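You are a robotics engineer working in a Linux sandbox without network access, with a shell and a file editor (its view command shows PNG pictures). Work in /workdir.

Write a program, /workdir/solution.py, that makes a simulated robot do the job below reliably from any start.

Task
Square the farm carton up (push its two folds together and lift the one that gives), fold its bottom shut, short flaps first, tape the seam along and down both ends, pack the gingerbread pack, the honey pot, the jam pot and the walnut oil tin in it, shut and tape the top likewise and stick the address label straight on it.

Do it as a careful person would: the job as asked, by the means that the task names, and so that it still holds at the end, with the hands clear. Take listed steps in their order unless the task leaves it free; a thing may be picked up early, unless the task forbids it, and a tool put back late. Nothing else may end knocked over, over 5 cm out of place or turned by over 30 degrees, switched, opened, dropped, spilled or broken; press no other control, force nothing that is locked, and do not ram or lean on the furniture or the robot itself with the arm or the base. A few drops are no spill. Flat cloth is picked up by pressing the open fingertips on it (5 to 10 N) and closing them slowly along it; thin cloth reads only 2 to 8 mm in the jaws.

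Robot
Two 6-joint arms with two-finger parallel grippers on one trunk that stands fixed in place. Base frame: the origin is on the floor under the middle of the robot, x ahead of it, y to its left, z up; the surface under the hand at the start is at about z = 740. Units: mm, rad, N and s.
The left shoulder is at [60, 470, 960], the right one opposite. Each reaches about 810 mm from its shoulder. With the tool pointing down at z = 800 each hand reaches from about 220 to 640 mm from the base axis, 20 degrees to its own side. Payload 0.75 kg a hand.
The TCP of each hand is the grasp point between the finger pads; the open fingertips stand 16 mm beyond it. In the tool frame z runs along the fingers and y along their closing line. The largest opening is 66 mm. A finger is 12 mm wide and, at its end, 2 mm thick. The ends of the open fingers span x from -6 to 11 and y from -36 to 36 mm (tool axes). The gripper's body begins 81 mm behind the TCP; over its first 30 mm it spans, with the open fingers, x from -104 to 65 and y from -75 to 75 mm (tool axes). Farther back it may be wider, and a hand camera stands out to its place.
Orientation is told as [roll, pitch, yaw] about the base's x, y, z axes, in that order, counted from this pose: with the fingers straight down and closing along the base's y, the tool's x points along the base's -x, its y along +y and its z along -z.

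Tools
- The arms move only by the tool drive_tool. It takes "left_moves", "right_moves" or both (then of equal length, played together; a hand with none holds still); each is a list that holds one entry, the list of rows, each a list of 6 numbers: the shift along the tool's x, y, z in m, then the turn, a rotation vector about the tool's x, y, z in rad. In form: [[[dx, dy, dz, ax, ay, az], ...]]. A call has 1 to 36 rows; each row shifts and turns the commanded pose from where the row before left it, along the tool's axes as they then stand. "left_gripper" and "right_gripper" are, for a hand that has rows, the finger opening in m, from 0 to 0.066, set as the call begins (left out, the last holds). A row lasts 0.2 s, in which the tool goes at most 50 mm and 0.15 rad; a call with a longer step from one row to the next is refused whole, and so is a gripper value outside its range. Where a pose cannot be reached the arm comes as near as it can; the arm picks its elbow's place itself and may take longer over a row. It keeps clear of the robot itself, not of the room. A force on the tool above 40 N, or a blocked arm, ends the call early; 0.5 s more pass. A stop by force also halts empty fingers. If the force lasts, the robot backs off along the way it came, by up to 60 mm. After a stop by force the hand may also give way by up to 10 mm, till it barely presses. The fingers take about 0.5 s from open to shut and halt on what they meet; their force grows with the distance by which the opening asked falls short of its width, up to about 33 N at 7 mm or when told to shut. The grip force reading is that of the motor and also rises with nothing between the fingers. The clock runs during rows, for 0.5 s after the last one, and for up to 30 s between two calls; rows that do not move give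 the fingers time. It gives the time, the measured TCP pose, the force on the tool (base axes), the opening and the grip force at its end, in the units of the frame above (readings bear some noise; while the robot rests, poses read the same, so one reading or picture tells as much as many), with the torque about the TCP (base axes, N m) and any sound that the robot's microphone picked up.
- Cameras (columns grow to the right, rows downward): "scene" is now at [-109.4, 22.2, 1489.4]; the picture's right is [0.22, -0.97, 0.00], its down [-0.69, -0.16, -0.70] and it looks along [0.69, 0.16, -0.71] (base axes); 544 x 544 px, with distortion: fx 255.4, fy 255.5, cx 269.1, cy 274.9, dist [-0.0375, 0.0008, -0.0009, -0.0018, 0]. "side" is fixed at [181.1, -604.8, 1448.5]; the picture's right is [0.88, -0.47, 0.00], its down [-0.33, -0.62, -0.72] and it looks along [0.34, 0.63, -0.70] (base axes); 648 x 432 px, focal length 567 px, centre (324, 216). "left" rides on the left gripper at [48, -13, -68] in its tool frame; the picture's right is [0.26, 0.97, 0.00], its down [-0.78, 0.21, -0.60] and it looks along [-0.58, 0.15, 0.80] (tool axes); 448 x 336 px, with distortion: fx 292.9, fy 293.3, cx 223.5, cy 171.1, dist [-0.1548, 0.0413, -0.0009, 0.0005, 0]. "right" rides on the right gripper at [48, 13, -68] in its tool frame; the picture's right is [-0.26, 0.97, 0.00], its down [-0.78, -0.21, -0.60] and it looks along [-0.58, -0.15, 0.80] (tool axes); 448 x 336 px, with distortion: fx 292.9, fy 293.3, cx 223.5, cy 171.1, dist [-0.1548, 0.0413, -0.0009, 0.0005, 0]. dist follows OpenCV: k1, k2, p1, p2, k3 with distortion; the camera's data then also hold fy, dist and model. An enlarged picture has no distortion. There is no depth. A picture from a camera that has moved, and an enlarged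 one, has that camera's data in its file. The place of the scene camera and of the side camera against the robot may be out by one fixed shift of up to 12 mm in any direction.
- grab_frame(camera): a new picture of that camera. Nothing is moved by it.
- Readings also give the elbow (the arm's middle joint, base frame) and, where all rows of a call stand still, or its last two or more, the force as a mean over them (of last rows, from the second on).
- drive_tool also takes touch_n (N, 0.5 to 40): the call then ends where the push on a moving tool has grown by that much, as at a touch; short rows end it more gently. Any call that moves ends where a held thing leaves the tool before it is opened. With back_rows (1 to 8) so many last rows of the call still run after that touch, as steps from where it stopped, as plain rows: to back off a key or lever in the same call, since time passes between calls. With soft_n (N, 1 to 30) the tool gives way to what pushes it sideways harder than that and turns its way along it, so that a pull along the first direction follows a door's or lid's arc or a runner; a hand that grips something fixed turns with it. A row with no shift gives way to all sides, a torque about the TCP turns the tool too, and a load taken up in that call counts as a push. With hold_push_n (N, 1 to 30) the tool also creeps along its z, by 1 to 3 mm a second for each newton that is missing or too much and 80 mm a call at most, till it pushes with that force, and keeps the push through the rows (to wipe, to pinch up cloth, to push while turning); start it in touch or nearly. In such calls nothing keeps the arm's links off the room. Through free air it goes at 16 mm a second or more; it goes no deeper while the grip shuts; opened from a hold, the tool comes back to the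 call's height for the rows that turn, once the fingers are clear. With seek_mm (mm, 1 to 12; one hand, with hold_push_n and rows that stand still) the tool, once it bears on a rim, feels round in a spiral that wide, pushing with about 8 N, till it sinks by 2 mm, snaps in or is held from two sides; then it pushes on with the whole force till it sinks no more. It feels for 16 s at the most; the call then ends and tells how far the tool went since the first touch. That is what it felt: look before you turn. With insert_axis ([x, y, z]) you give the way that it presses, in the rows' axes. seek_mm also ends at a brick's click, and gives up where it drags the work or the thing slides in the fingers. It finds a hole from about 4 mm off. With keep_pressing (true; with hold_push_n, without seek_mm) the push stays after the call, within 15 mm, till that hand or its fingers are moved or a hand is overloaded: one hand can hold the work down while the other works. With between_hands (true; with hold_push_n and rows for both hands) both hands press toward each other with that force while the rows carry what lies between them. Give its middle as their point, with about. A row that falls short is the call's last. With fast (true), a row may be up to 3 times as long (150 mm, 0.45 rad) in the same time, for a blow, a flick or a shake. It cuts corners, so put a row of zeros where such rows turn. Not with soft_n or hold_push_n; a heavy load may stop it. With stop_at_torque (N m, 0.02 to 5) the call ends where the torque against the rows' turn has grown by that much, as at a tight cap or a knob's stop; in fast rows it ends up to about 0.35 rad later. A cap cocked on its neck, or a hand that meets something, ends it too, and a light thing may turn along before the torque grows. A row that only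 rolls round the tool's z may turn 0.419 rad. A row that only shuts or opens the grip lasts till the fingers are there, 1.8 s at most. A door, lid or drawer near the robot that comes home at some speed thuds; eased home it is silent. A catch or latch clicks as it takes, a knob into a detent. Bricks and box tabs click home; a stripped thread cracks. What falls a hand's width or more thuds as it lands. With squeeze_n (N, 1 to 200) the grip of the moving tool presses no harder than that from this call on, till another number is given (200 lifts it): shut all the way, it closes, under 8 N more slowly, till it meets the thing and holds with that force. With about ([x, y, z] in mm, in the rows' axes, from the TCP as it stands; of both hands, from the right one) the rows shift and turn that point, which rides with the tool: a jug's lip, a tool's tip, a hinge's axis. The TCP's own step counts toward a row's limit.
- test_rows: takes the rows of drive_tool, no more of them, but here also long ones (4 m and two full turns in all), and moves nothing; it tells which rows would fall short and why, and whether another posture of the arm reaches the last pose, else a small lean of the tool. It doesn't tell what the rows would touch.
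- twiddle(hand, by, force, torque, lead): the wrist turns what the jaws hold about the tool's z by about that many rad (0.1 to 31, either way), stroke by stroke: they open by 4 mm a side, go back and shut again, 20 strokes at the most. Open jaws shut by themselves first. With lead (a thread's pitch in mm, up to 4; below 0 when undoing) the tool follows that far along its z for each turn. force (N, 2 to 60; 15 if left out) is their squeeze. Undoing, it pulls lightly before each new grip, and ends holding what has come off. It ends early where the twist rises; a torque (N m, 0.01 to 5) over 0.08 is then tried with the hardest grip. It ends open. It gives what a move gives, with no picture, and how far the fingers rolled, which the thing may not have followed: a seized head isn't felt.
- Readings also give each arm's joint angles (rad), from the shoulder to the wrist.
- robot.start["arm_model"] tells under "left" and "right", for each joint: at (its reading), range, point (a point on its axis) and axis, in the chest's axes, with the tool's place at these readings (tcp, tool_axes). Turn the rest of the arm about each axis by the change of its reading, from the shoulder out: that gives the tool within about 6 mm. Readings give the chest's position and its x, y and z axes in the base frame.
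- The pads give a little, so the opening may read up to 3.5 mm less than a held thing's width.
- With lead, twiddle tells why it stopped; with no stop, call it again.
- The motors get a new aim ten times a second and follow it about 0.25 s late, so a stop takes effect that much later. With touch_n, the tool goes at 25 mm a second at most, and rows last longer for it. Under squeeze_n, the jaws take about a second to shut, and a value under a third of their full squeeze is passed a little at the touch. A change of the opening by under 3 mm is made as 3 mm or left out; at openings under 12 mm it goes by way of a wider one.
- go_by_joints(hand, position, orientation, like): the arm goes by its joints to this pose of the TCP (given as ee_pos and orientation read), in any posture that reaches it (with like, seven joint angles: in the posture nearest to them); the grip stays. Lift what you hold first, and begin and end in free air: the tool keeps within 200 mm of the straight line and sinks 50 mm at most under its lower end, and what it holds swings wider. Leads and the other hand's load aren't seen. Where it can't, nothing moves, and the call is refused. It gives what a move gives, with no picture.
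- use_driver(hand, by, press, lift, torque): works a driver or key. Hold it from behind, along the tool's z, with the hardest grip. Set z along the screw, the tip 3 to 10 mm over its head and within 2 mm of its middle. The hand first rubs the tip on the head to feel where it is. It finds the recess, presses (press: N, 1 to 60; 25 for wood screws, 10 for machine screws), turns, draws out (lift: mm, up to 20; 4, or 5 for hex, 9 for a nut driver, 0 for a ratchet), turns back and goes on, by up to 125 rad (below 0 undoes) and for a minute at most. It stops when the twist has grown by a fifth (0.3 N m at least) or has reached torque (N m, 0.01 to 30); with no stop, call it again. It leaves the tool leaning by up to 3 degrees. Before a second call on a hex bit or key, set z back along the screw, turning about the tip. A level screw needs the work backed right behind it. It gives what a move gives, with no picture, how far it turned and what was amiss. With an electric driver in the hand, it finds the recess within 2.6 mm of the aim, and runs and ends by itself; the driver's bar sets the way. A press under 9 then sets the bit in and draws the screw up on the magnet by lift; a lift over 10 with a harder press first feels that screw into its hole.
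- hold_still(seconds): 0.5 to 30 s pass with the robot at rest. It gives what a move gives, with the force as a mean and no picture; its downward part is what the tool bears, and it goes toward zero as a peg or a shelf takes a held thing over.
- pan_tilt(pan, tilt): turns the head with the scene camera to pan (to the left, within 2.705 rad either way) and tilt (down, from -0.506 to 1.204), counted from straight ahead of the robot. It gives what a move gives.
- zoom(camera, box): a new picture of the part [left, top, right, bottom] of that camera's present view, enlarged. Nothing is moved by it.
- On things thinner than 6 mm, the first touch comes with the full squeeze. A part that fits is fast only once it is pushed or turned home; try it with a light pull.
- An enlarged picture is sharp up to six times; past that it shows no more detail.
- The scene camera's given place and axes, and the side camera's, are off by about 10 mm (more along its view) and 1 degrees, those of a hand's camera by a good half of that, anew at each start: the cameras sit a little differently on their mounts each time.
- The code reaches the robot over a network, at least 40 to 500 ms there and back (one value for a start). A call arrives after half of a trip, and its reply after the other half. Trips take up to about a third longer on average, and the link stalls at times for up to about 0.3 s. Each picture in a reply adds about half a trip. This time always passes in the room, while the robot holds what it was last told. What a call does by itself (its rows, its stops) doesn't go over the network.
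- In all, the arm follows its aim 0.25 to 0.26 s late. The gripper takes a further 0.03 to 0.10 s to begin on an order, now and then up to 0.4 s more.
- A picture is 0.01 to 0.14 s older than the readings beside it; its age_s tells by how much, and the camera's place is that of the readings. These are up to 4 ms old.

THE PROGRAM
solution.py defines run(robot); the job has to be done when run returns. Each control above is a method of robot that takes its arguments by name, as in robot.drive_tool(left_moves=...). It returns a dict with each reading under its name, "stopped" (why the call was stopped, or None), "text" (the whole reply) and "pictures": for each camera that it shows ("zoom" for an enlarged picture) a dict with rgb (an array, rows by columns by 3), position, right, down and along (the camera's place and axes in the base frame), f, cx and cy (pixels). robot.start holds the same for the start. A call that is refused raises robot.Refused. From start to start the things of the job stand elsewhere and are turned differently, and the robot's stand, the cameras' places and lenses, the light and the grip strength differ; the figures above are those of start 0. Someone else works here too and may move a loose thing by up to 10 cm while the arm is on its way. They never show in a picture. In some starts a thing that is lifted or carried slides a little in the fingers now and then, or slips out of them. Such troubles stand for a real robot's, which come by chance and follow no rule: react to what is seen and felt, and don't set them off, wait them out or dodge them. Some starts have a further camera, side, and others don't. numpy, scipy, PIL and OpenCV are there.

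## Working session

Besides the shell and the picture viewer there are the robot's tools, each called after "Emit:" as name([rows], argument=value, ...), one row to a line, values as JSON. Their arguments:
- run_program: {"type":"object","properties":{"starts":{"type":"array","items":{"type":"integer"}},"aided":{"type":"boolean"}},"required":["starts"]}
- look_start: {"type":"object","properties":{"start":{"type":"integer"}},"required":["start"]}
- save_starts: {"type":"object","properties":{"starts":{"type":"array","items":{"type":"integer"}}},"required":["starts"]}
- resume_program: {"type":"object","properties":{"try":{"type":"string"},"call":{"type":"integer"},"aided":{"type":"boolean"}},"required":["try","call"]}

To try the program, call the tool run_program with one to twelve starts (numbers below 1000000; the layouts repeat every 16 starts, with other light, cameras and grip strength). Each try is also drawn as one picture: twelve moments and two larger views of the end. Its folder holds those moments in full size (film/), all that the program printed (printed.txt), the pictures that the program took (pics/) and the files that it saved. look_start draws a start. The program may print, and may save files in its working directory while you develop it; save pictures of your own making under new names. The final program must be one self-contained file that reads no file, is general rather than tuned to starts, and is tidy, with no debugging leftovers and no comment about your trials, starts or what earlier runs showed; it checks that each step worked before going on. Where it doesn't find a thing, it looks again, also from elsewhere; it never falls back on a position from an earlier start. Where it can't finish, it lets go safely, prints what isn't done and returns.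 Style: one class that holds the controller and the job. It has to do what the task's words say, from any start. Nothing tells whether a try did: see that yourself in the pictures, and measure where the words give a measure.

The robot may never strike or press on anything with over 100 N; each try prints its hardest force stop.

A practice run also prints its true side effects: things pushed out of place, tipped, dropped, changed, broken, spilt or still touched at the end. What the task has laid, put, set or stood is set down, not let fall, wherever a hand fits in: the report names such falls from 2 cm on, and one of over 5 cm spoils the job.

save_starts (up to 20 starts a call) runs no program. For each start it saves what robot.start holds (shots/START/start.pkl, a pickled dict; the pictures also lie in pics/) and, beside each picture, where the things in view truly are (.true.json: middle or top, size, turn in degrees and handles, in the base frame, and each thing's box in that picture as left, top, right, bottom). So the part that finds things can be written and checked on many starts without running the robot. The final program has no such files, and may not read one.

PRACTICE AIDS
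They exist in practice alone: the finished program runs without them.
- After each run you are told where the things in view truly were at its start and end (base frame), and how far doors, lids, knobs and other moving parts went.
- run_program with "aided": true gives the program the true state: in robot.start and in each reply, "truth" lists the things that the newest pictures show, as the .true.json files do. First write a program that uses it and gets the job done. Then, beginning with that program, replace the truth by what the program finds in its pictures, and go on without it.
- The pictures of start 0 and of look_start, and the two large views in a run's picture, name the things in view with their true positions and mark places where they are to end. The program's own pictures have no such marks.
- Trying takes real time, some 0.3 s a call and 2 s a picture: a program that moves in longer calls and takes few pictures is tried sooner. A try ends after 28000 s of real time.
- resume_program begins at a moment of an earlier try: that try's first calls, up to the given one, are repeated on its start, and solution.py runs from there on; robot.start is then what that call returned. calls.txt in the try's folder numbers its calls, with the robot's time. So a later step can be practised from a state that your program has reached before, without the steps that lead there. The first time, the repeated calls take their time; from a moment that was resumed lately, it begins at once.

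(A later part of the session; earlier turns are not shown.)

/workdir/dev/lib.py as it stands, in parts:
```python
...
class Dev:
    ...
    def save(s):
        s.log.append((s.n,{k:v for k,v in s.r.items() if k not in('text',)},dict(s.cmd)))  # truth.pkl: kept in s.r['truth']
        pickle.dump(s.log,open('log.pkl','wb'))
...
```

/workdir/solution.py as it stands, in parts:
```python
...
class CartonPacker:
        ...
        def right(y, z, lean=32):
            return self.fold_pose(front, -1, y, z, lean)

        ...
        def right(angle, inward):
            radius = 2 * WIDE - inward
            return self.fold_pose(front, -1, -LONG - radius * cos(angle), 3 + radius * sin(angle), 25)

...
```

Emit:
run_program(starts=[154,155,156,157,158,159,160,161,162,163])

```text
start 154: the program ran to its end; ended at 655 s after 391 calls; force stops 0; side effects: none; picture: runs/175_start154/film.png
truly, at the start (base frame, mm): farm carton middle [274.0, -55.0, 742.0], turned -68.0 degrees; gingerbread pack middle [279.0, 168.0, 761.0], turned 160.0 degrees; farm carton inside top [228.0, -74.0, 823.0], turned -68.0 degrees; honey pot middle [214.0, -417.0, 769.0], turned 2.0 degrees; jam pot middle [308.0, -416.0, 769.0], turned -97.0 degrees; walnut oil tin middle [340.0, 261.0, 774.0], turned 65.0 degrees; address label middle [539.0, 67.0, 815.0], turned -81.0 degrees; farm carton left top flap middle [348.0, 8.0, 748.0], turned to 0.0 degrees (shut 90.0, open 0.0); farm carton front top flap middle [363.0, -18.0, 742.0], turned to 0.0 degrees (shut 90.0, open 0.0); farm carton left wall middle [262.0, -27.0, 748.0], turned to 2.0 degrees (shut 90.0, open 0.0); farm carton back wall middle [334.0, -203.0, 751.0], turned to 178.0 degrees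 (shut 90.0, open 0.0); label feeder middle [572.0, 72.0, 777.0], turned -81.0 degrees; farm carton back bottom flap middle [245.0, -239.0, 751.0], turned to 0.0 degrees (shut 90.0, open 0.0); farm carton back top flap middle [424.0, -166.0, 751.0], turned to 0.0 degrees (shut 90.0, open 0.0); farm carton left bottom flap middle [177.0, -62.0, 748.0], turned to 0.0 degrees (shut 90.0, open 0.0); farm carton front bottom flap middle [185.0, -91.0, 742.0], turned to 0.0 degrees (shut 90.0, open 0.0)
truly, at the end (base frame, mm): farm carton middle [349.0, -79.0, 797.0], turned 170.0 degrees; gingerbread pack middle [414.0, -7.0, 768.0], turned -100.0 degrees; farm carton inside top [364.0, 2.0, 748.0], turned 170.0 degrees; honey pot middle [218.0, -513.0, 769.0], turned 0.0 degrees; jam pot middle [430.0, -422.0, 769.0], turned -98.0 degrees; walnut oil tin middle [340.0, 261.0, 774.0], turned 65.0 degrees; address label middle [539.0, 67.0, 815.0], turned -81.0 degrees; red tape gun middle [430.0, -584.0, 769.0], turned -9.0 degrees; farm carton back top flap middle [378.0, 113.0, 880.0], turned to -48.1 degrees (shut 90.0, open 0.0); farm carton front top flap middle [343.0, -109.0, 879.0], turned to -49.5 degrees (shut 90.0, open 0.0)
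truly, parts that move: farm carton left top flap turns from 90 (shut) to 0 (open) degrees: 0 at the start, 0 to 0 on the way, 0 at the end; farm carton front top flap turns from 90 (shut) to 0 (open) degrees: 0 at the start, -98.6 to 6 on the way, -49.5 at the end; farm carton left wall turns from 90 (shut) to 0 (open) degrees: 2 at the start, 2 to 134 on the way, 87.7 at the end; farm carton back wall turns from 90 (shut) to 0 (open) degrees: 178 at the start, 46 to 178 on the way, 92.3 at the end; farm carton back bottom flap turns from 90 (shut) to 0 (open) degrees: 0 at the start, -9.2 to 90.3 on the way, 90 at the end; farm carton back top flap turns from 90 (shut) to 0 (open) degrees: 0 at the start, -96.3 to 2.1 on the way, -48.1 at the end; farm carton left bottom flap turns from 90 (shut) to 0 (open) degrees: 0 at the start, 0 to 114.7 on the way, 89.8 at the end; farm carton front bottom flap turns from 90 (shut) to 0 (open) degrees: 0 at the start, -9.6 to 90.3 on the way, 90.1 at the end
[379 back_off the honey pot can't be picked up] Stopped, because the honey pot can't be picked up. Not done: packing, shutting and taping the top, sticking the label on, putting the tape gun in its place.

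start 155: the program ran to its end; ended at 1109 s after 603 calls; force stops 0; side effects: none; picture: runs/175_start155/film.png
truly, at the start (base frame, mm): farm carton middle [311.0, 41.0, 742.0], turned -99.0 degrees; gingerbread pack middle [387.0, 260.0, 761.0], turned 153.0 degrees; farm carton inside top [262.0, 49.0, 823.0], turned -99.0 degrees; honey pot middle [315.0, -330.0, 769.0], turned -44.0 degrees; jam pot middle [462.0, -335.0, 769.0], turned -163.0 degrees; walnut oil tin middle [571.0, 112.0, 774.0], turned 166.0 degrees; address label middle [525.0, 265.0, 815.0], turned -120.0 degrees; label feeder middle [553.0, 248.0, 777.0], turned -120.0 degrees; farm carton left wall middle [315.0, 71.0, 748.0], turned to 2.0 degrees (shut 90.0, open 0.0); farm carton left top flap middle [407.0, 57.0, 748.0], turned to 0.0 degrees (shut 90.0, open 0.0); farm carton back wall middle [287.0, -117.0, 751.0], turned to 178.0 degrees (shut 90.0, open 0.0); farm carton back top flap middle [382.0, -131.0, 751.0], turned to 0.0 degrees (shut 90.0, open 0.0); farm carton left bottom flap middle [224.0, 85.0, 748.0], turned to 0.0 degrees (shut 90.0, open 0.0); farm carton front top flap middle [406.0, 27.0, 742.0], turned to 0.0 degrees (shut 90.0, open 0.0); farm carton back bottom flap middle [191.0, -102.0, 751.0], turned to 0.0 degrees (shut 90.0, open 0.0); farm carton front bottom flap middle [216.0, 56.0, 742.0], turned to 0.0 degrees (shut 90.0, open 0.0)
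truly, at the end (base frame, mm): farm carton middle [347.0, -91.0, 797.0], turned 171.0 degrees; gingerbread pack middle [412.0, -21.0, 768.0], turned 82.0 degrees; farm carton inside top [359.0, -10.0, 748.0], turned 171.0 degrees; honey pot middle [358.0, 20.0, 772.0], turned -10.0 degrees; jam pot middle [349.0, -40.0, 772.0], turned -155.0 degrees; walnut oil tin middle [299.0, -1.0, 782.0], turned 171.0 degrees; address label middle [364.0, 28.0, 855.0], turned -99.0 degrees; red tape gun middle [368.0, -474.0, 769.0], turned -8.0 degrees
truly, parts that move: farm carton left wall turns from 90 (shut) to 0 (open) degrees: 2 at the start, 2 to 133.9 on the way, 88 at the end; farm carton left top flap turns from 90 (shut) to 0 (open) degrees: 0 at the start, 0 to 111.1 on the way, 90 at the end; farm carton back wall turns from 90 (shut) to 0 (open) degrees: 178 at the start, 46.1 to 178 on the way, 92 at the end; farm carton back top flap turns from 90 (shut) to 0 (open) degrees: 0 at the start, -96.3 to 90.3 on the way, 90.3 at the end; farm carton left bottom flap turns from 90 (shut) to 0 (open) degrees: 0 at the start, 0 to 114.9 on the way, 89.7 at the end; farm carton front top flap turns from 90 (shut) to 0 (open) degrees: 0 at the start, -97.2 to 90.3 on the way, 90 at the end; farm carton back bottom flap turns from 90 (shut) to 0 (open) degrees: 0 at the start, -8.2 to 90.3 on the way, 90 at the end; farm carton front bottom flap turns from 90 (shut) to 0 (open) degrees: 0 at the start, -9.3 to 90.3 on the way, 90 at the end
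[358 stopped stopped in row 6 (right hand): the held thing left the tool; the comma] [458 back_off the tape doesn't take at the far end] The carton is packed, taped and labelled.

start 156: the program ran to its end; ended at 1077 s after 547 calls; force stops 0; side effects: none; picture: runs/175_start156/film.png
truly, at the start (base frame, mm): farm carton middle [400.0, -40.0, 742.0], turned -90.0 degrees; gingerbread pack middle [360.0, 322.0, 761.0], turned -69.0 degrees; farm carton inside top [350.0, -40.0, 823.0], turned -90.0 degrees; honey pot middle [310.0, -380.0, 769.0], turned -90.0 degrees; jam pot middle [384.0, -382.0, 769.0], turned -62.0 degrees; walnut oil tin middle [252.0, 181.0, 774.0], turned 102.0 degrees; address label middle [498.0, 200.0, 815.0], turned -90.0 degrees; farm carton back wall middle [400.0, -200.0, 751.0], turned to 178.0 degrees (shut 90.0, open 0.0); farm carton back bottom flap middle [304.0, -200.0, 751.0], turned to 0.0 degrees (shut 90.0, open 0.0); farm carton back top flap middle [496.0, -200.0, 751.0], turned to 0.0 degrees (shut 90.0, open 0.0); farm carton front bottom flap middle [304.0, -40.0, 742.0], turned to 0.0 degrees (shut 90.0, open 0.0); farm carton left wall middle [400.0, -10.0, 748.0], turned to 2.0 degrees (shut 90.0, open 0.0); farm carton left bottom flap middle [308.0, -10.0, 748.0], turned to 0.0 degrees (shut 90.0, open 0.0); farm carton front top flap middle [496.0, -40.0, 742.0], turned to 0.0 degrees (shut 90.0, open 0.0); farm carton left top flap middle [492.0, -10.0, 748.0], turned to 0.0 degrees (shut 90.0, open 0.0); red tape gun middle [419.0, -513.0, 769.0], turned 5.0 degrees
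truly, at the end (base frame, mm): farm carton middle [346.0, -86.0, 797.0], turned 171.0 degrees; gingerbread pack middle [415.0, -12.0, 768.0], turned -99.0 degrees; farm carton inside top [359.0, -5.0, 748.0], turned 171.0 degrees; honey pot middle [357.0, 22.0, 772.0], turned -97.0 degrees; jam pot middle [349.0, -35.0, 772.0], turned -70.0 degrees; walnut oil tin middle [294.0, 4.0, 782.0], turned -9.0 degrees; address label middle [364.0, 32.0, 855.0], turned -99.0 degrees; red tape gun middle [425.0, -506.0, 769.0], turned -1.0 degrees
truly, parts that move: farm carton back wall turns from 90 (shut) to 0 (open) degrees: 178 at the start, 47.5 to 178 on the way, 91.6 at the end; farm carton back bottom flap turns from 90 (shut) to 0 (open) degrees: 0 at the start, -11.9 to 90.3 on the way, 90 at the end; farm carton back top flap turns from 90 (shut) to 0 (open) degrees: 0 at the start, -97.3 to 90.3 on the way, 90.3 at the end; farm carton front bottom flap turns from 90 (shut) to 0 (open) degrees: 0 at the start, -9 to 90.3 on the way, 90 at the end; farm carton left wall turns from 90 (shut) to 0 (open) degrees: 2 at the start, 2 to 132.5 on the way, 88.4 at the end; farm carton left bottom flap turns from 90 (shut) to 0 (open) degrees: 0 at the start, -0.2 to 116.4 on the way, 89.7 at the end; farm carton front top flap turns from 90 (shut) to 0 (open) degrees: 0 at the start, -100.1 to 90.3 on the way, 90 at the end; farm carton left top flap turns from 90 (shut) to 0 (open) degrees: 0 at the start, 0 to 114.5 on the way, 90 at the end
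The carton is packed, taped and labelled.

start 157: the program ran to its end; ended at 960 s after 513 calls; force stops 0; side effects: none; picture: runs/175_start157/film.png
truly, at the start (base frame, mm): farm carton middle [304.0, 44.0, 742.0], turned -78.0 degrees; gingerbread pack middle [252.0, 254.0, 761.0], turned -9.0 degrees; farm carton inside top [255.0, 34.0, 823.0], turned -78.0 degrees; honey pot middle [326.0, -258.0, 769.0], turned -73.0 degrees; jam pot middle [480.0, -259.0, 769.0], turned -63.0 degrees; walnut oil tin middle [340.0, 421.0, 774.0], turned -41.0 degrees; address label middle [520.0, 270.0, 815.0], turned -67.0 degrees; label feeder middle [550.0, 283.0, 777.0], turned -67.0 degrees; farm carton back wall middle [336.0, -113.0, 751.0], turned to 178.0 degrees (shut 90.0, open 0.0); farm carton back bottom flap middle [241.0, -132.0, 751.0], turned to 0.0 degrees (shut 90.0, open 0.0); farm carton left wall middle [298.0, 73.0, 748.0], turned to 2.0 degrees (shut 90.0, open 0.0); farm carton front bottom flap middle [210.0, 25.0, 742.0], turned to 0.0 degrees (shut 90.0, open 0.0); farm carton left bottom flap middle [207.0, 55.0, 748.0], turned to 0.0 degrees (shut 90.0, open 0.0); farm carton back top flap middle [430.0, -94.0, 751.0], turned to 0.0 degrees (shut 90.0, open 0.0); farm carton left top flap middle [389.0, 92.0, 748.0], turned to 0.0 degrees (shut 90.0, open 0.0); farm carton front top flap middle [398.0, 63.0, 742.0], turned to 0.0 degrees (shut 90.0, open 0.0)
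truly, at the end (base frame, mm): farm carton middle [347.0, -82.0, 797.0], turned 172.0 degrees; gingerbread pack middle [414.0, -5.0, 768.0], turned 82.0 degrees; farm carton inside top [359.0, -1.0, 748.0], turned 172.0 degrees; honey pot middle [354.0, 26.0, 774.0], turned -64.0 degrees; jam pot middle [349.0, -32.0, 774.0], turned -71.0 degrees; walnut oil tin middle [294.0, 10.0, 782.0], turned -8.0 degrees; address label middle [362.0, 38.0, 855.0], turned -99.0 degrees; red tape gun middle [461.0, -420.0, 769.0], turned 0.0 degrees
truly, parts that move: farm carton back wall turns from 90 (shut) to 0 (open) degrees: 178 at the start, 46.1 to 178 on the way, 92.1 at the end; farm carton back bottom flap turns from 90 (shut) to 0 (open) degrees: 0 at the start, -12.2 to 90.3 on the way, 90 at the end; farm carton left wall turns from 90 (shut) to 0 (open) degrees: 2 at the start, 2 to 133.9 on the way, 87.9 at the end; farm carton front bottom flap turns from 90 (shut) to 0 (open) degrees: 0 at the start, -9.2 to 90.3 on the way, 90 at the end; farm carton left bottom flap turns from 90 (shut) to 0 (open) degrees: 0 at the start, 0 to 115.7 on the way, 89.7 at the end; farm carton back top flap turns from 90 (shut) to 0 (open) degrees: 0 at the start, -100.2 to 90.3 on the way, 90.3 at the end; farm carton left top flap turns from 90 (shut) to 0 (open) degrees: 0 at the start, 0 to 112.4 on the way, 90 at the end; farm carton front top flap turns from 90 (shut) to 0 (open) degrees: 0 at the start, -99.7 to 90.3 on the way, 90 at the end
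The carton is packed, taped and labelled.

start 158: the program ran to its end; ended at 1006 s after 541 calls; force stops 0; side effects: none; picture: runs/175_start158/film.png
truly, at the start (base frame, mm): farm carton middle [473.0, -89.0, 742.0], turned -88.0 degrees; gingerbread pack middle [352.0, 246.0, 761.0], turned -10.0 degrees; farm carton inside top [424.0, -91.0, 823.0], turned -88.0 degrees; honey pot middle [360.0, -451.0, 769.0], turned -60.0 degrees; jam pot middle [452.0, -416.0, 769.0], turned -36.0 degrees; walnut oil tin middle [383.0, 86.0, 774.0], turned -2.0 degrees; address label middle [634.0, 120.0, 815.0], turned -64.0 degrees; farm carton back bottom flap middle [384.0, -253.0, 751.0], turned to 0.0 degrees (shut 90.0, open 0.0); farm carton left bottom flap middle [380.0, -63.0, 748.0], turned to 0.0 degrees (shut 90.0, open 0.0); farm carton right bottom flap middle [389.0, -283.0, 745.0], turned to -0.0 degrees (shut 90.0, open 0.0); farm carton front bottom flap middle [377.0, -93.0, 742.0], turned to 0.0 degrees (shut 90.0, open 0.0); farm carton back wall middle [480.0, -249.0, 751.0], turned to 178.0 degrees (shut 90.0, open 0.0); farm carton left wall middle [472.0, -59.0, 748.0], turned to 2.0 degrees (shut 90.0, open 0.0); farm carton left top flap middle [565.0, -55.0, 748.0], turned to 0.0 degrees (shut 90.0, open 0.0); farm carton back top flap middle [576.0, -245.0, 751.0], turned to 0.0 degrees (shut 90.0, open 0.0); farm carton front top flap middle [570.0, -85.0, 742.0], turned to 0.0 degrees (shut 90.0, open 0.0)
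truly, at the end (base frame, mm): farm carton middle [347.0, -155.0, 797.0], turned 170.0 degrees; gingerbread pack middle [416.0, -84.0, 768.0], turned 81.0 degrees; farm carton inside top [362.0, -74.0, 748.0], turned 170.0 degrees; honey pot middle [362.0, -41.0, 772.0], turned -54.0 degrees; jam pot middle [351.0, -105.0, 772.0], turned -31.0 degrees; walnut oil tin middle [296.0, -61.0, 782.0], turned -10.0 degrees; address label middle [363.0, -37.0, 855.0], turned -102.0 degrees; red tape gun middle [529.0, -603.0, 769.0], turned -5.0 degrees; farm carton front top flap middle [355.0, -115.0, 853.0], turned to 90.0 degrees (shut 90.0, open 0.0)
truly, parts that move: farm carton back bottom flap turns from 90 (shut) to 0 (open) degrees: 0 at the start, -11.5 to 90.3 on the way, 90 at the end; farm carton left bottom flap turns from 90 (shut) to 0 (open) degrees: 0 at the start, 0 to 115.9 on the way, 89.7 at the end; farm carton right bottom flap turns from 90 (shut) to 0 (open) degrees: -0 at the start, -0 to 118.2 on the way, 89.7 at the end; farm carton front bottom flap turns from 90 (shut) to 0 (open) degrees: 0 at the start, -8.9 to 90.3 on the way, 90 at the end; farm carton back wall turns from 90 (shut) to 0 (open) degrees: 178 at the start, 47.3 to 178 on the way, 90.7 at the end; farm carton left wall turns from 90 (shut) to 0 (open) degrees: 2 at the start, 2 to 132.7 on the way, 89.3 at the end; farm carton left top flap turns from 90 (shut) to 0 (open) degrees: 0 at the start, 0 to 112.5 on the way, 90 at the end; farm carton back top flap turns from 90 (shut) to 0 (open) degrees: 0 at the start, -100.6 to 90.3 on the way, 90.3 at the end
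The carton is packed, taped and labelled.

start 159: the program ran to its end; ended at 1089 s after 517 calls; force stops 0; side effects: none; picture: runs/175_start159/film.png
truly, at the start (base frame, mm): farm carton middle [333.0, 18.0, 742.0], turned -95.0 degrees; gingerbread pack middle [268.0, 350.0, 761.0], turned -80.0 degrees; farm carton inside top [283.0, 22.0, 823.0], turned -95.0 degrees; honey pot middle [379.0, -346.0, 769.0], turned -155.0 degrees; jam pot middle [284.0, -328.0, 769.0], turned 17.0 degrees; walnut oil tin middle [287.0, 206.0, 774.0], turned -134.0 degrees; address label middle [475.0, 212.0, 815.0], turned -90.0 degrees; farm carton back wall middle [319.0, -141.0, 751.0], turned to 178.0 degrees (shut 90.0, open 0.0); farm carton back top flap middle [415.0, -150.0, 751.0], turned to 0.0 degrees (shut 90.0, open 0.0); farm carton back bottom flap middle [223.0, -133.0, 751.0], turned to 0.0 degrees (shut 90.0, open 0.0); label feeder middle [508.0, 212.0, 777.0], turned -90.0 degrees; farm carton left wall middle [336.0, 48.0, 748.0], turned to 2.0 degrees (shut 90.0, open 0.0); farm carton front top flap middle [429.0, 9.0, 742.0], turned to 0.0 degrees (shut 90.0, open 0.0); farm carton front bottom flap middle [237.0, 27.0, 742.0], turned to 0.0 degrees (shut 90.0, open 0.0); farm carton left top flap middle [428.0, 40.0, 748.0], turned to 0.0 degrees (shut 90.0, open 0.0); farm carton left bottom flap middle [243.0, 56.0, 748.0], turned to 0.0 degrees (shut 90.0, open 0.0)
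truly, at the end (base frame, mm): farm carton middle [350.0, -92.0, 797.0], turned 173.0 degrees; gingerbread pack middle [416.0, -15.0, 768.0], turned -97.0 degrees; farm carton inside top [360.0, -11.0, 748.0], turned 173.0 degrees; honey pot middle [357.0, 19.0, 772.0], turned -130.0 degrees; jam pot middle [351.0, -42.0, 772.0], turned 25.0 degrees; walnut oil tin middle [298.0, -5.0, 782.0], turned 174.0 degrees; address label middle [368.0, 23.0, 857.0], turned -97.0 degrees; red tape gun middle [473.0, -474.0, 769.0], turned -6.0 degrees
truly, parts that move: farm carton back wall turns from 90 (shut) to 0 (open) degrees: 178 at the start, 46.2 to 178 on the way, 91.7 at the end; farm carton back top flap turns from 90 (shut) to 0 (open) degrees: 0 at the start, -97.2 to 90.3 on the way, 90.3 at the end; farm carton back bottom flap turns from 90 (shut) to 0 (open) degrees: 0 at the start, -10.1 to 90.3 on the way, 90 at the end; farm carton left wall turns from 90 (shut) to 0 (open) degrees: 2 at the start, 2 to 133.8 on the way, 88.3 at the end; farm carton front top flap turns from 90 (shut) to 0 (open) degrees: 0 at the start, -100.8 to 90.3 on the way, 90 at the end; farm carton front bottom flap turns from 90 (shut) to 0 (open) degrees: 0 at the start, -9.5 to 90.3 on the way, 90 at the end; farm carton left top flap turns from 90 (shut) to 0 (open) degrees: 0 at the start, 0 to 112.5 on the way, 90 at the end; farm carton left bottom flap turns from 90 (shut) to 0 (open) degrees: 0 at the start, 0 to 115.4 on the way, 89.7 at the end
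[505 back_off the label isn't seen on the carton] Stopped, because the label isn't seen on the carton. Not done: sticking the label on, putting the tape gun in its place.

start 160: the program ran to its end; ended at 1034 s after 539 calls; force stops 0; side effects: none; picture: runs/175_start160/film.png
truly, at the start (base frame, mm): farm carton middle [375.0, 26.0, 742.0], turned -11.0 degrees; gingerbread pack middle [371.0, 338.0, 761.0], turned 119.0 degrees; farm carton inside top [365.0, -22.0, 823.0], turned -11.0 degrees; honey pot middle [317.0, -243.0, 769.0], turned 121.0 degrees; jam pot middle [632.0, -264.0, 769.0], turned -9.0 degrees; walnut oil tin middle [270.0, 254.0, 774.0], turned -99.0 degrees; address label middle [544.0, 269.0, 815.0], turned -104.0 degrees; farm carton left bottom flap middle [327.0, -58.0, 748.0], turned to 0.0 degrees (shut 90.0, open 0.0); farm carton front bottom flap middle [356.0, -68.0, 742.0], turned to 0.0 degrees (shut 90.0, open 0.0); farm carton left wall middle [346.0, 32.0, 748.0], turned to 2.0 degrees (shut 90.0, open 0.0); farm carton back bottom flap middle [513.0, -100.0, 751.0], turned to 0.0 degrees (shut 90.0, open 0.0); farm carton left top flap middle [364.0, 123.0, 748.0], turned to 0.0 degrees (shut 90.0, open 0.0); farm carton front top flap middle [394.0, 121.0, 742.0], turned to 0.0 degrees (shut 90.0, open 0.0); farm carton back wall middle [532.0, -5.0, 751.0], turned to 178.0 degrees (shut 90.0, open 0.0); farm carton back top flap middle [551.0, 89.0, 751.0], turned to 0.0 degrees (shut 90.0, open 0.0); label feeder middle [576.0, 261.0, 777.0], turned -104.0 degrees
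truly, at the end (base frame, mm): farm carton middle [342.0, -95.0, 797.0], turned 171.0 degrees; gingerbread pack middle [409.0, -23.0, 768.0], turned 81.0 degrees; farm carton inside top [355.0, -14.0, 748.0], turned 171.0 degrees; honey pot middle [352.0, 14.0, 772.0], turned 113.0 degrees; jam pot middle [345.0, -43.0, 772.0], turned -94.0 degrees; walnut oil tin middle [289.0, -4.0, 782.0], turned 170.0 degrees; address label middle [358.0, 25.0, 855.0], turned -100.0 degrees; red tape gun middle [455.0, -437.0, 769.0], turned 2.0 degrees
truly, parts that move: farm carton left bottom flap turns from 90 (shut) to 0 (open) degrees: 0 at the start, 0 to 115.2 on the way, 89.7 at the end; farm carton front bottom flap turns from 90 (shut) to 0 (open) degrees: 0 at the start, -9.2 to 90.3 on the way, 90 at the end; farm carton left wall turns from 90 (shut) to 0 (open) degrees: 2 at the start, 2 to 131.9 on the way, 88.6 at the end; farm carton back bottom flap turns from 90 (shut) to 0 (open) degrees: 0 at the start, -10.8 to 90.3 on the way, 90 at the end; farm carton left top flap turns from 90 (shut) to 0 (open) degrees: 0 at the start, 0 to 112.8 on the way, 90 at the end; farm carton front top flap turns from 90 (shut) to 0 (open) degrees: 0 at the start, -98.9 to 90.3 on the way, 90 at the end; farm carton back wall turns from 90 (shut) to 0 (open) degrees: 178 at the start, 48.1 to 178 on the way, 91.4 at the end; farm carton back top flap turns from 90 (shut) to 0 (open) degrees: 0 at the start, -96.9 to 90.3 on the way, 90.3 at the end
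The carton is packed, taped and labelled.

start 161: the program ran to its end; ended at 913 s after 519 calls; force stops 0; side effects: none; picture: runs/175_start161/film.png
truly, at the start (base frame, mm): farm carton middle [450.0, -90.0, 742.0], turned -90.0 degrees; gingerbread pack middle [327.0, 157.0, 761.0], turned 119.0 degrees; farm carton inside top [400.0, -90.0, 823.0], turned -90.0 degrees; honey pot middle [379.0, -433.0, 769.0], turned -105.0 degrees; jam pot middle [498.0, -404.0, 769.0], turned 65.0 degrees; walnut oil tin middle [377.0, 294.0, 774.0], turned -36.0 degrees; address label middle [548.0, 150.0, 815.0], turned -90.0 degrees; farm carton left bottom flap middle [358.0, -60.0, 748.0], turned to 0.0 degrees (shut 90.0, open 0.0); farm carton left wall middle [450.0, -60.0, 748.0], turned to 2.0 degrees (shut 90.0, open 0.0); farm carton front bottom flap middle [354.0, -90.0, 742.0], turned to 0.0 degrees (shut 90.0, open 0.0); farm carton back bottom flap middle [354.0, -250.0, 751.0], turned to 0.0 degrees (shut 90.0, open 0.0); label feeder middle [581.0, 150.0, 777.0], turned -90.0 degrees; farm carton right bottom flap middle [358.0, -280.0, 745.0], turned to -0.0 degrees (shut 90.0, open 0.0); farm carton back wall middle [450.0, -250.0, 751.0], turned to 178.0 degrees (shut 90.0, open 0.0); farm carton right wall middle [450.0, -280.0, 745.0], turned to 2.0 degrees (shut 90.0, open 0.0); farm carton left top flap middle [542.0, -60.0, 748.0], turned to 0.0 degrees (shut 90.0, open 0.0)
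truly, at the end (base frame, mm): farm carton middle [347.0, -84.0, 797.0], turned 171.0 degrees; gingerbread pack middle [412.0, -12.0, 768.0], turned 82.0 degrees; farm carton inside top [359.0, -4.0, 748.0], turned 171.0 degrees; honey pot middle [356.0, 28.0, 774.0], turned -93.0 degrees; jam pot middle [348.0, -33.0, 774.0], turned 72.0 degrees; walnut oil tin middle [292.0, 7.0, 782.0], turned -9.0 degrees; address label middle [361.0, 35.0, 855.0], turned -98.0 degrees; red tape gun middle [473.0, -562.0, 769.0], turned 6.0 degrees
truly, parts that move: farm carton left bottom flap turns from 90 (shut) to 0 (open) degrees: 0 at the start, 0 to 113.4 on the way, 89.7 at the end; farm carton left wall turns from 90 (shut) to 0 (open) degrees: 2 at the start, 2 to 135 on the way, 87.8 at the end; farm carton front bottom flap turns from 90 (shut) to 0 (open) degrees: 0 at the start, -7.6 to 90.3 on the way, 90 at the end; farm carton back bottom flap turns from 90 (shut) to 0 (open) degrees: 0 at the start, -14 to 90.3 on the way, 90 at the end; farm carton right bottom flap turns from 90 (shut) to 0 (open) degrees: -0 at the start, -0.7 to 114.7 on the way, 89.7 at the end; farm carton back wall turns from 90 (shut) to 0 (open) degrees: 178 at the start, 45 to 178 on the way, 92.2 at the end; farm carton right wall turns from 90 (shut) to 0 (open) degrees: 2 at the start, 2 to 135 on the way, 87.8 at the end; farm carton left top flap turns from 90 (shut) to 0 (open) degrees: 0 at the start, -0.2 to 110.6 on the way, 90 at the end
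The carton is packed, taped and labelled.

start 162: the program ran to its end; ended at 1104 s after 537 calls; force stops 0; side effects: none; picture: runs/175_start162/film.png
truly, at the start (base frame, mm): farm carton middle [449.0, 17.0, 742.0], turned -93.0 degrees; gingerbread pack middle [274.0, 55.0, 761.0], turned 98.0 degrees; farm carton inside top [400.0, 20.0, 823.0], turned -93.0 degrees; honey pot middle [322.0, -289.0, 769.0], turned -107.0 degrees; jam pot middle [443.0, -315.0, 769.0], turned -101.0 degrees; walnut oil tin middle [444.0, 340.0, 774.0], turned 4.0 degrees; address label middle [554.0, 194.0, 815.0], turned -92.0 degrees; farm carton back bottom flap middle [345.0, -137.0, 751.0], turned to 0.0 degrees (shut 90.0, open 0.0); farm carton left bottom flap middle [358.0, 52.0, 748.0], turned to 0.0 degrees (shut 90.0, open 0.0); farm carton front bottom flap middle [353.0, 22.0, 742.0], turned to 0.0 degrees (shut 90.0, open 0.0); farm carton left wall middle [451.0, 47.0, 748.0], turned to 2.0 degrees (shut 90.0, open 0.0); farm carton back wall middle [441.0, -142.0, 751.0], turned to 178.0 degrees (shut 90.0, open 0.0); label feeder middle [587.0, 193.0, 777.0], turned -92.0 degrees; farm carton left top flap middle [543.0, 43.0, 748.0], turned to 0.0 degrees (shut 90.0, open 0.0); farm carton back top flap middle [537.0, -147.0, 751.0], turned to 0.0 degrees (shut 90.0, open 0.0); farm carton front top flap middle [545.0, 12.0, 742.0], turned to 0.0 degrees (shut 90.0, open 0.0)
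truly, at the end (base frame, mm): farm carton middle [350.0, -85.0, 797.0], turned 172.0 degrees; gingerbread pack middle [416.0, -10.0, 768.0], turned 82.0 degrees; farm carton inside top [362.0, -4.0, 748.0], turned 172.0 degrees; honey pot middle [360.0, 26.0, 772.0], turned -99.0 degrees; jam pot middle [352.0, -35.0, 772.0], turned -93.0 degrees; walnut oil tin middle [296.0, 5.0, 782.0], turned -7.0 degrees; address label middle [364.0, 31.0, 855.0], turned -99.0 degrees; red tape gun middle [504.0, -452.0, 769.0], turned 1.0 degrees
truly, parts that move: farm carton back bottom flap turns from 90 (shut) to 0 (open) degrees: 0 at the start, -10.6 to 90.3 on the way, 90 at the end; farm carton left bottom flap turns from 90 (shut) to 0 (open) degrees: 0 at the start, -0.2 to 115.4 on the way, 89.7 at the end; farm carton front bottom flap turns from 90 (shut) to 0 (open) degrees: 0 at the start, -9.5 to 90.3 on the way, 90 at the end; farm carton left wall turns from 90 (shut) to 0 (open) degrees: 2 at the start, 2 to 132.6 on the way, 88.4 at the end; farm carton back wall turns from 90 (shut) to 0 (open) degrees: 178 at the start, 47.4 to 178 on the way, 91.6 at the end; farm carton left top flap turns from 90 (shut) to 0 (open) degrees: 0 at the start, 0 to 113.3 on the way, 90 at the end; farm carton back top flap turns from 90 (shut) to 0 (open) degrees: 0 at the start, -99.3 to 90.3 on the way, 90.3 at the end; farm carton front top flap turns from 90 (shut) to 0 (open) degrees: 0 at the start, -99.6 to 90.3 on the way, 90 at the end
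[84 stopped stopped in row 8 (left hand): the held thing left the tool; the comman] The carton is packed, taped and labelled.

start 163: the program ran to its end; ended at 1038 s after 578 calls; force stops 0; side effects: none; picture: runs/175_start163/film.png
truly, at the start (base frame, mm): gingerbread pack middle [309.0, 289.0, 761.0], turned -1.0 degrees; farm carton inside top [437.0, -23.0, 823.0], turned -173.0 degrees; honey pot middle [238.0, -318.0, 769.0], turned 131.0 degrees; jam pot middle [433.0, -260.0, 769.0], turned -171.0 degrees; walnut oil tin middle [292.0, 142.0, 774.0], turned -47.0 degrees; address label middle [483.0, 212.0, 815.0], turned -63.0 degrees; farm carton back top flap middle [297.0, -188.0, 751.0], turned to 0.0 degrees (shut 90.0, open 0.0); farm carton front top flap middle [455.0, -167.0, 742.0], turned to 0.0 degrees (shut 90.0, open 0.0); farm carton left top flap middle [485.0, -160.0, 748.0], turned to 0.0 degrees (shut 90.0, open 0.0); farm carton back wall middle [285.0, -92.0, 751.0], turned to 178.0 degrees (shut 90.0, open 0.0); farm carton left wall middle [473.0, -68.0, 748.0], turned to 2.0 degrees (shut 90.0, open 0.0); farm carton back bottom flap middle [273.0, 4.0, 751.0], turned to 0.0 degrees (shut 90.0, open 0.0); farm carton front bottom flap middle [431.0, 24.0, 742.0], turned to 0.0 degrees (shut 90.0, open 0.0); farm carton right bottom flap middle [243.0, -4.0, 745.0], turned to -0.0 degrees (shut 90.0, open 0.0); farm carton left bottom flap middle [462.0, 24.0, 748.0], turned to 0.0 degrees (shut 90.0, open 0.0); red tape gun middle [348.0, -501.0, 769.0], turned -2.0 degrees
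truly, at the end (base frame, mm): farm carton middle [347.0, -89.0, 797.0], turned 170.0 degrees; gingerbread pack middle [417.0, -20.0, 768.0], turned -99.0 degrees; farm carton inside top [361.0, -9.0, 748.0], turned 170.0 degrees; honey pot middle [358.0, 22.0, 772.0], turned 167.0 degrees; jam pot middle [351.0, -38.0, 772.0], turned -165.0 degrees; walnut oil tin middle [295.0, 3.0, 782.0], turned -8.0 degrees; address label middle [363.0, 31.0, 855.0], turned -100.0 degrees; red tape gun middle [356.0, -507.0, 769.0], turned -6.0 degrees
truly, parts that move: farm carton back top flap turns from 90 (shut) to 0 (open) degrees: 0 at the start, -97.3 to 90.3 on the way, 90.3 at the end; farm carton front top flap turns from 90 (shut) to 0 (open) degrees: 0 at the start, -98 to 90.3 on the way, 89.9 at the end; farm carton left top flap turns from 90 (shut) to 0 (open) degrees: 0 at the start, 0 to 112.4 on the way, 90 at the end; farm carton back wall turns from 90 (shut) to 0 (open) degrees: 178 at the start, 46.7 to 178 on the way, 92.1 at the end; farm carton left wall turns from 90 (shut) to 0 (open) degrees: 2 at the start, 2 to 133.3 on the way, 87.9 at the end; farm carton back bottom flap turns from 90 (shut) to 0 (open) degrees: 0 at the start, -9.9 to 90.3 on the way, 90 at the end; farm carton front bottom flap turns from 90 (shut) to 0 (open) degrees: 0 at the start, -9.4 to 90.3 on the way, 90 at the end; farm carton right bottom flap turns from 90 (shut) to 0 (open) degrees: -0 at the start, -0 to 117 on the way, 89.7 at the end
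[161 stopped stopped in row 9 (left hand): the held thing left the tool; the comman] [161 back_off stopped in row 9 (left hand): the held thing left ] The carton is packed, taped and labelled.
```

```bash
cd /workdir; cp tmp/final_173.py solution.py; python3 - <<'E'
import glob
from PIL import Image,ImageDraw
R=[r for r in sorted(glob.glob('runs/175_start*')) if glob.glob(r+'/pics/*right.png')]
W=Image.new('RGB',(5*300,2*225))
for k,r in enumerate(R):
    b=Image.open(sorted(glob.glob(r+'/pics/*right.png'))[-1]).convert('RGB').resize((300,225))
    ImageDraw.Draw(b).text((4,210),r[-3:],fill=(255,255,0)); W.paste(b,(k%5*300,k//5*225))
W.save('tmp/m.png')
def sheet(r,lo,hi,out,w=260,c=6):
    fs=[f for f in sorted(glob.glob(r+'/pics/*.png')) if lo<=int(f.split('/')[-1].split('_')[0])<=hi]
    print(r,[f.split('/')[-1][:-4] for f in fs])
    fs=fs[:c*2]
    W=Image.new('RGB',(c*w,w*(-(-len(fs)//c))))
    for k,f in enumerate(fs):
        a=Image.open(f).convert('RGB'); a.thumbnail((w,w)); ImageDraw.Draw(a).text((4,4),f.split('/')[-1][:-4],fill=(255,255,0)); W.paste(a,(k%c*w,k//c*w))
    W.save(out)
sheet('runs/175_start154',360,999,'tmp/m2.png')
sheet('runs/175_start159',520,999,'tmp/m3.png')
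E
sed -n 352,391p runs/175_start154/calls.txt | tr '\n' ';'; cat sol/t_label.py
```

```text
runs/175_start154 ['362_zoom', '363_zoom', '366_zoom', '379_zoom', '380_zoom', '383_zoom', '387_zoom', '388_zoom', '389_zoom', '392_zoom', '397_zoom', '401_zoom', '406_zoom', '413_zoom', '420_zoom', '434_zoom', '437_right']
runs/175_start159 ['521_zoom', '529_zoom', '535_zoom', '538_zoom', '539_zoom', '540_zoom', '541_zoom', '549_zoom', '564_zoom', '571_zoom', '574_right']
352 599.2 s go_by_joints;353 600.5 s drive_tool;354 600.6 s zoom;355 602.3 s drive_tool;356 603.6 s drive_tool;357 606.0 s drive_tool;358 607.7 s go_by_joints;359 607.8 s zoom;360 609.6 s go_by_joints;361 611.0 s drive_tool;362 612.5 s drive_tool;363 613.9 s drive_tool;364 616.3 s drive_tool;365 618.0 s go_by_joints;366 618.1 s zoom;367 619.9 s go_by_joints;368 621.2 s drive_tool;369 622.8 s drive_tool;370 624.2 s drive_tool;371 626.6 s drive_tool;372 628.3 s go_by_joints;373 628.3 s zoom;374 630.1 s go_by_joints;375 631.5 s drive_tool;376 633.1 s drive_tool;377 634.5 s drive_tool;378 636.8 s drive_tool;379 638.5 s go_by_joints;380 639.9 s drive_tool;381 641.3 s drive_tool;382 642.6 s drive_tool;383 644.0 s drive_tool;384 645.1 s go_by_joints;385 646.2 s go_by_joints;386 646.3 s zoom;387 648.9 s go_by_joints;388 650.5 s drive_tool;389 650.6 s grab_frame;390 652.2 s drive_tool;391 654.7 s go_by_joints;
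    # ---------------------------------------------------------------- the label

    def label_tips(self, pinch, x, z, tilt=30.0):
        """The left hand, nearly level and closing up and down, with its fingertips at (x, z) from the pinch."""
        return pinch @ shift(x, 0, z) @ turn("y", tilt - 90) @ turn("z", 90) @ TIP

    def peeling(self, label, askew, tilt):
        """The hand's way to the label's end that stands out over the feeder, up as the pinch bends it, and away."""
        return [self.label_tips(label @ LABEL_END @ turn("z", askew), *at, tilt)
                for at in ((-35, 80), (-23, 0), (0, 0), (1, 12 * sin(tilt)), (-18, 32), (-45, 85))]

    def plan_label(self, label):
        """How far askew and how steeply to pinch the label, and how far the carton has to give way for that."""
        def cost(plan):
            askew, tilt, aside = plan
            way = self.peeling(label, askew, tilt)
            points = swept(way, hand_points(24))
            room = gap(points, dict(self.obstacles(*LOOKS), carton=shift(y=-aside) @ self.carton.pose))
            return (1000 * (not self.can_follow("left", way)) + 30 * max(0, 20 - room)
                    + abs(askew + 15) + 2 * tilt + aside / 3 + 30 * (aside > 0))

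        return min(itertools.product(range(-45, -14, 10), (30, 38, 46, 52), range(0, 141, 35)), key=cost)

    def label_spot(self):
        return self.upper_face() @ shift(0, 36, 1.5)

    def take_label(self):
        """Peels the label off the feeder and brings it over the carton; gives how far askew it is pinched."""
        for _ in range(4):
            askew, tilt, aside = self.plan_label(self.find("label"))
            self.slide_carton(shift(y=-aside) @ self.carton.pose)
            way = self.peeling(self.find("label"), askew, tilt)
            try:
                self.swing("left", way[0], USUAL_POSTURE)
                self.move(left=way[1], grip={"left": 24}, step=20)
                self.move(left=way[2:4], step=8, wait=1)
                self.grip(left=0)
            except Stopped:
                self.back_off()
                continue
            self.move(left=way[4], step=6)
            self.move(left=way[5], step=12)
            self.flip_wrist("left", (0, 0, 16), self.laying(askew, 16, 105), None)
            if not self.lies_still("label"):
                return askew
            self.back_off()
        raise Failed("the label stays on the feeder")

    def laying(self, askew, *at):
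        """The hand over the label's spot. Peeling turns the label toward the pull, and drooping turns it back."""
        turned = askew + 3.4 + 0.19 * (askew + 15)
        return self.label_tips(self.label_spot() @ shift(LABEL_END[0, 3] + 4) @ turn("z", turned), *at)

    def dab(self, spot, x, y, z):
        return spot @ shift(x, y, z) @ turn("x", 25) @ turn("z", -90) @ TIP

    def lay_label(self, askew):
        """Touches the label's free end down first, lays it along, and lets go once the right hand holds it down."""
        def tips(*at):
            return self.laying(askew, *at)

        spot = self.label_spot()
        self.move(left=tips(16, 56), step=8)
        self.move(left=[tips(7, 40), tips(2, 24), tips(0, 9, 33)], step=5, wait=1)
        self.swing("right", self.dab(spot, 30, -6, 90), USUAL_POSTURE)
        self.move(right=self.dab(spot, 30, 0, 15), grip={"right": 0})
        self.move(right=self.dab(spot, 30, 0, -7), step=5, wait=1)
        self.grip(left=16)
        self.move(left=[tips(-16, 12, 34), tips(-40, 28, 34)], step=6)
        self.move(left=tips(-55, 75))
        self.swing("left", place(300, 330, 1050) @ DOWN, USUAL_POSTURE)
        self.move(right=self.dab(spot, 30, 0, 14), step=12)
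        self.move(right=self.dab(spot, 0, -80, 120))
        self.park(*SIDE)

    def see_label(self):
        """Where the label lies on the carton."""
        spot = self.label_spot()
        lower = shift(z=TABLE + LABEL_END[2, 3] - spot[2, 3])
        picture = self.look(spot[:3, 3], 150)
        pose, match = find_thing(dict(picture, pose=lower @ picture["pose"]), "label", at_height(spot, TABLE))
        if match < 0.7:
            raise Failed("the label isn't seen on the carton")
        return place(*pose[:2, 3], spot[2, 3], yaw_of(spot) + wrap(yaw_of(pose) - yaw_of(spot), 180))

    def press_label(self, label):
        self.swing("right", self.dab(label, 0, -6, 90), USUAL_POSTURE)
        self.move(right=self.dab(label, 0, 0, 30), grip={"right": 0})
        for x, y in ((0, 0), (-38, 0), (-38, 21), (0, 21), (38, 21), (38, -21), (0, -21), (-38, -21)):
            self.move(right=[self.dab(label, x, y, z) for z in (14, 5, -6)], step=9, wait=1)
            self.move(right=self.dab(label, x, y, 14), step=12)
        self.move(right=self.dab(label, 0, -80, 120))
        self.park("right")
```

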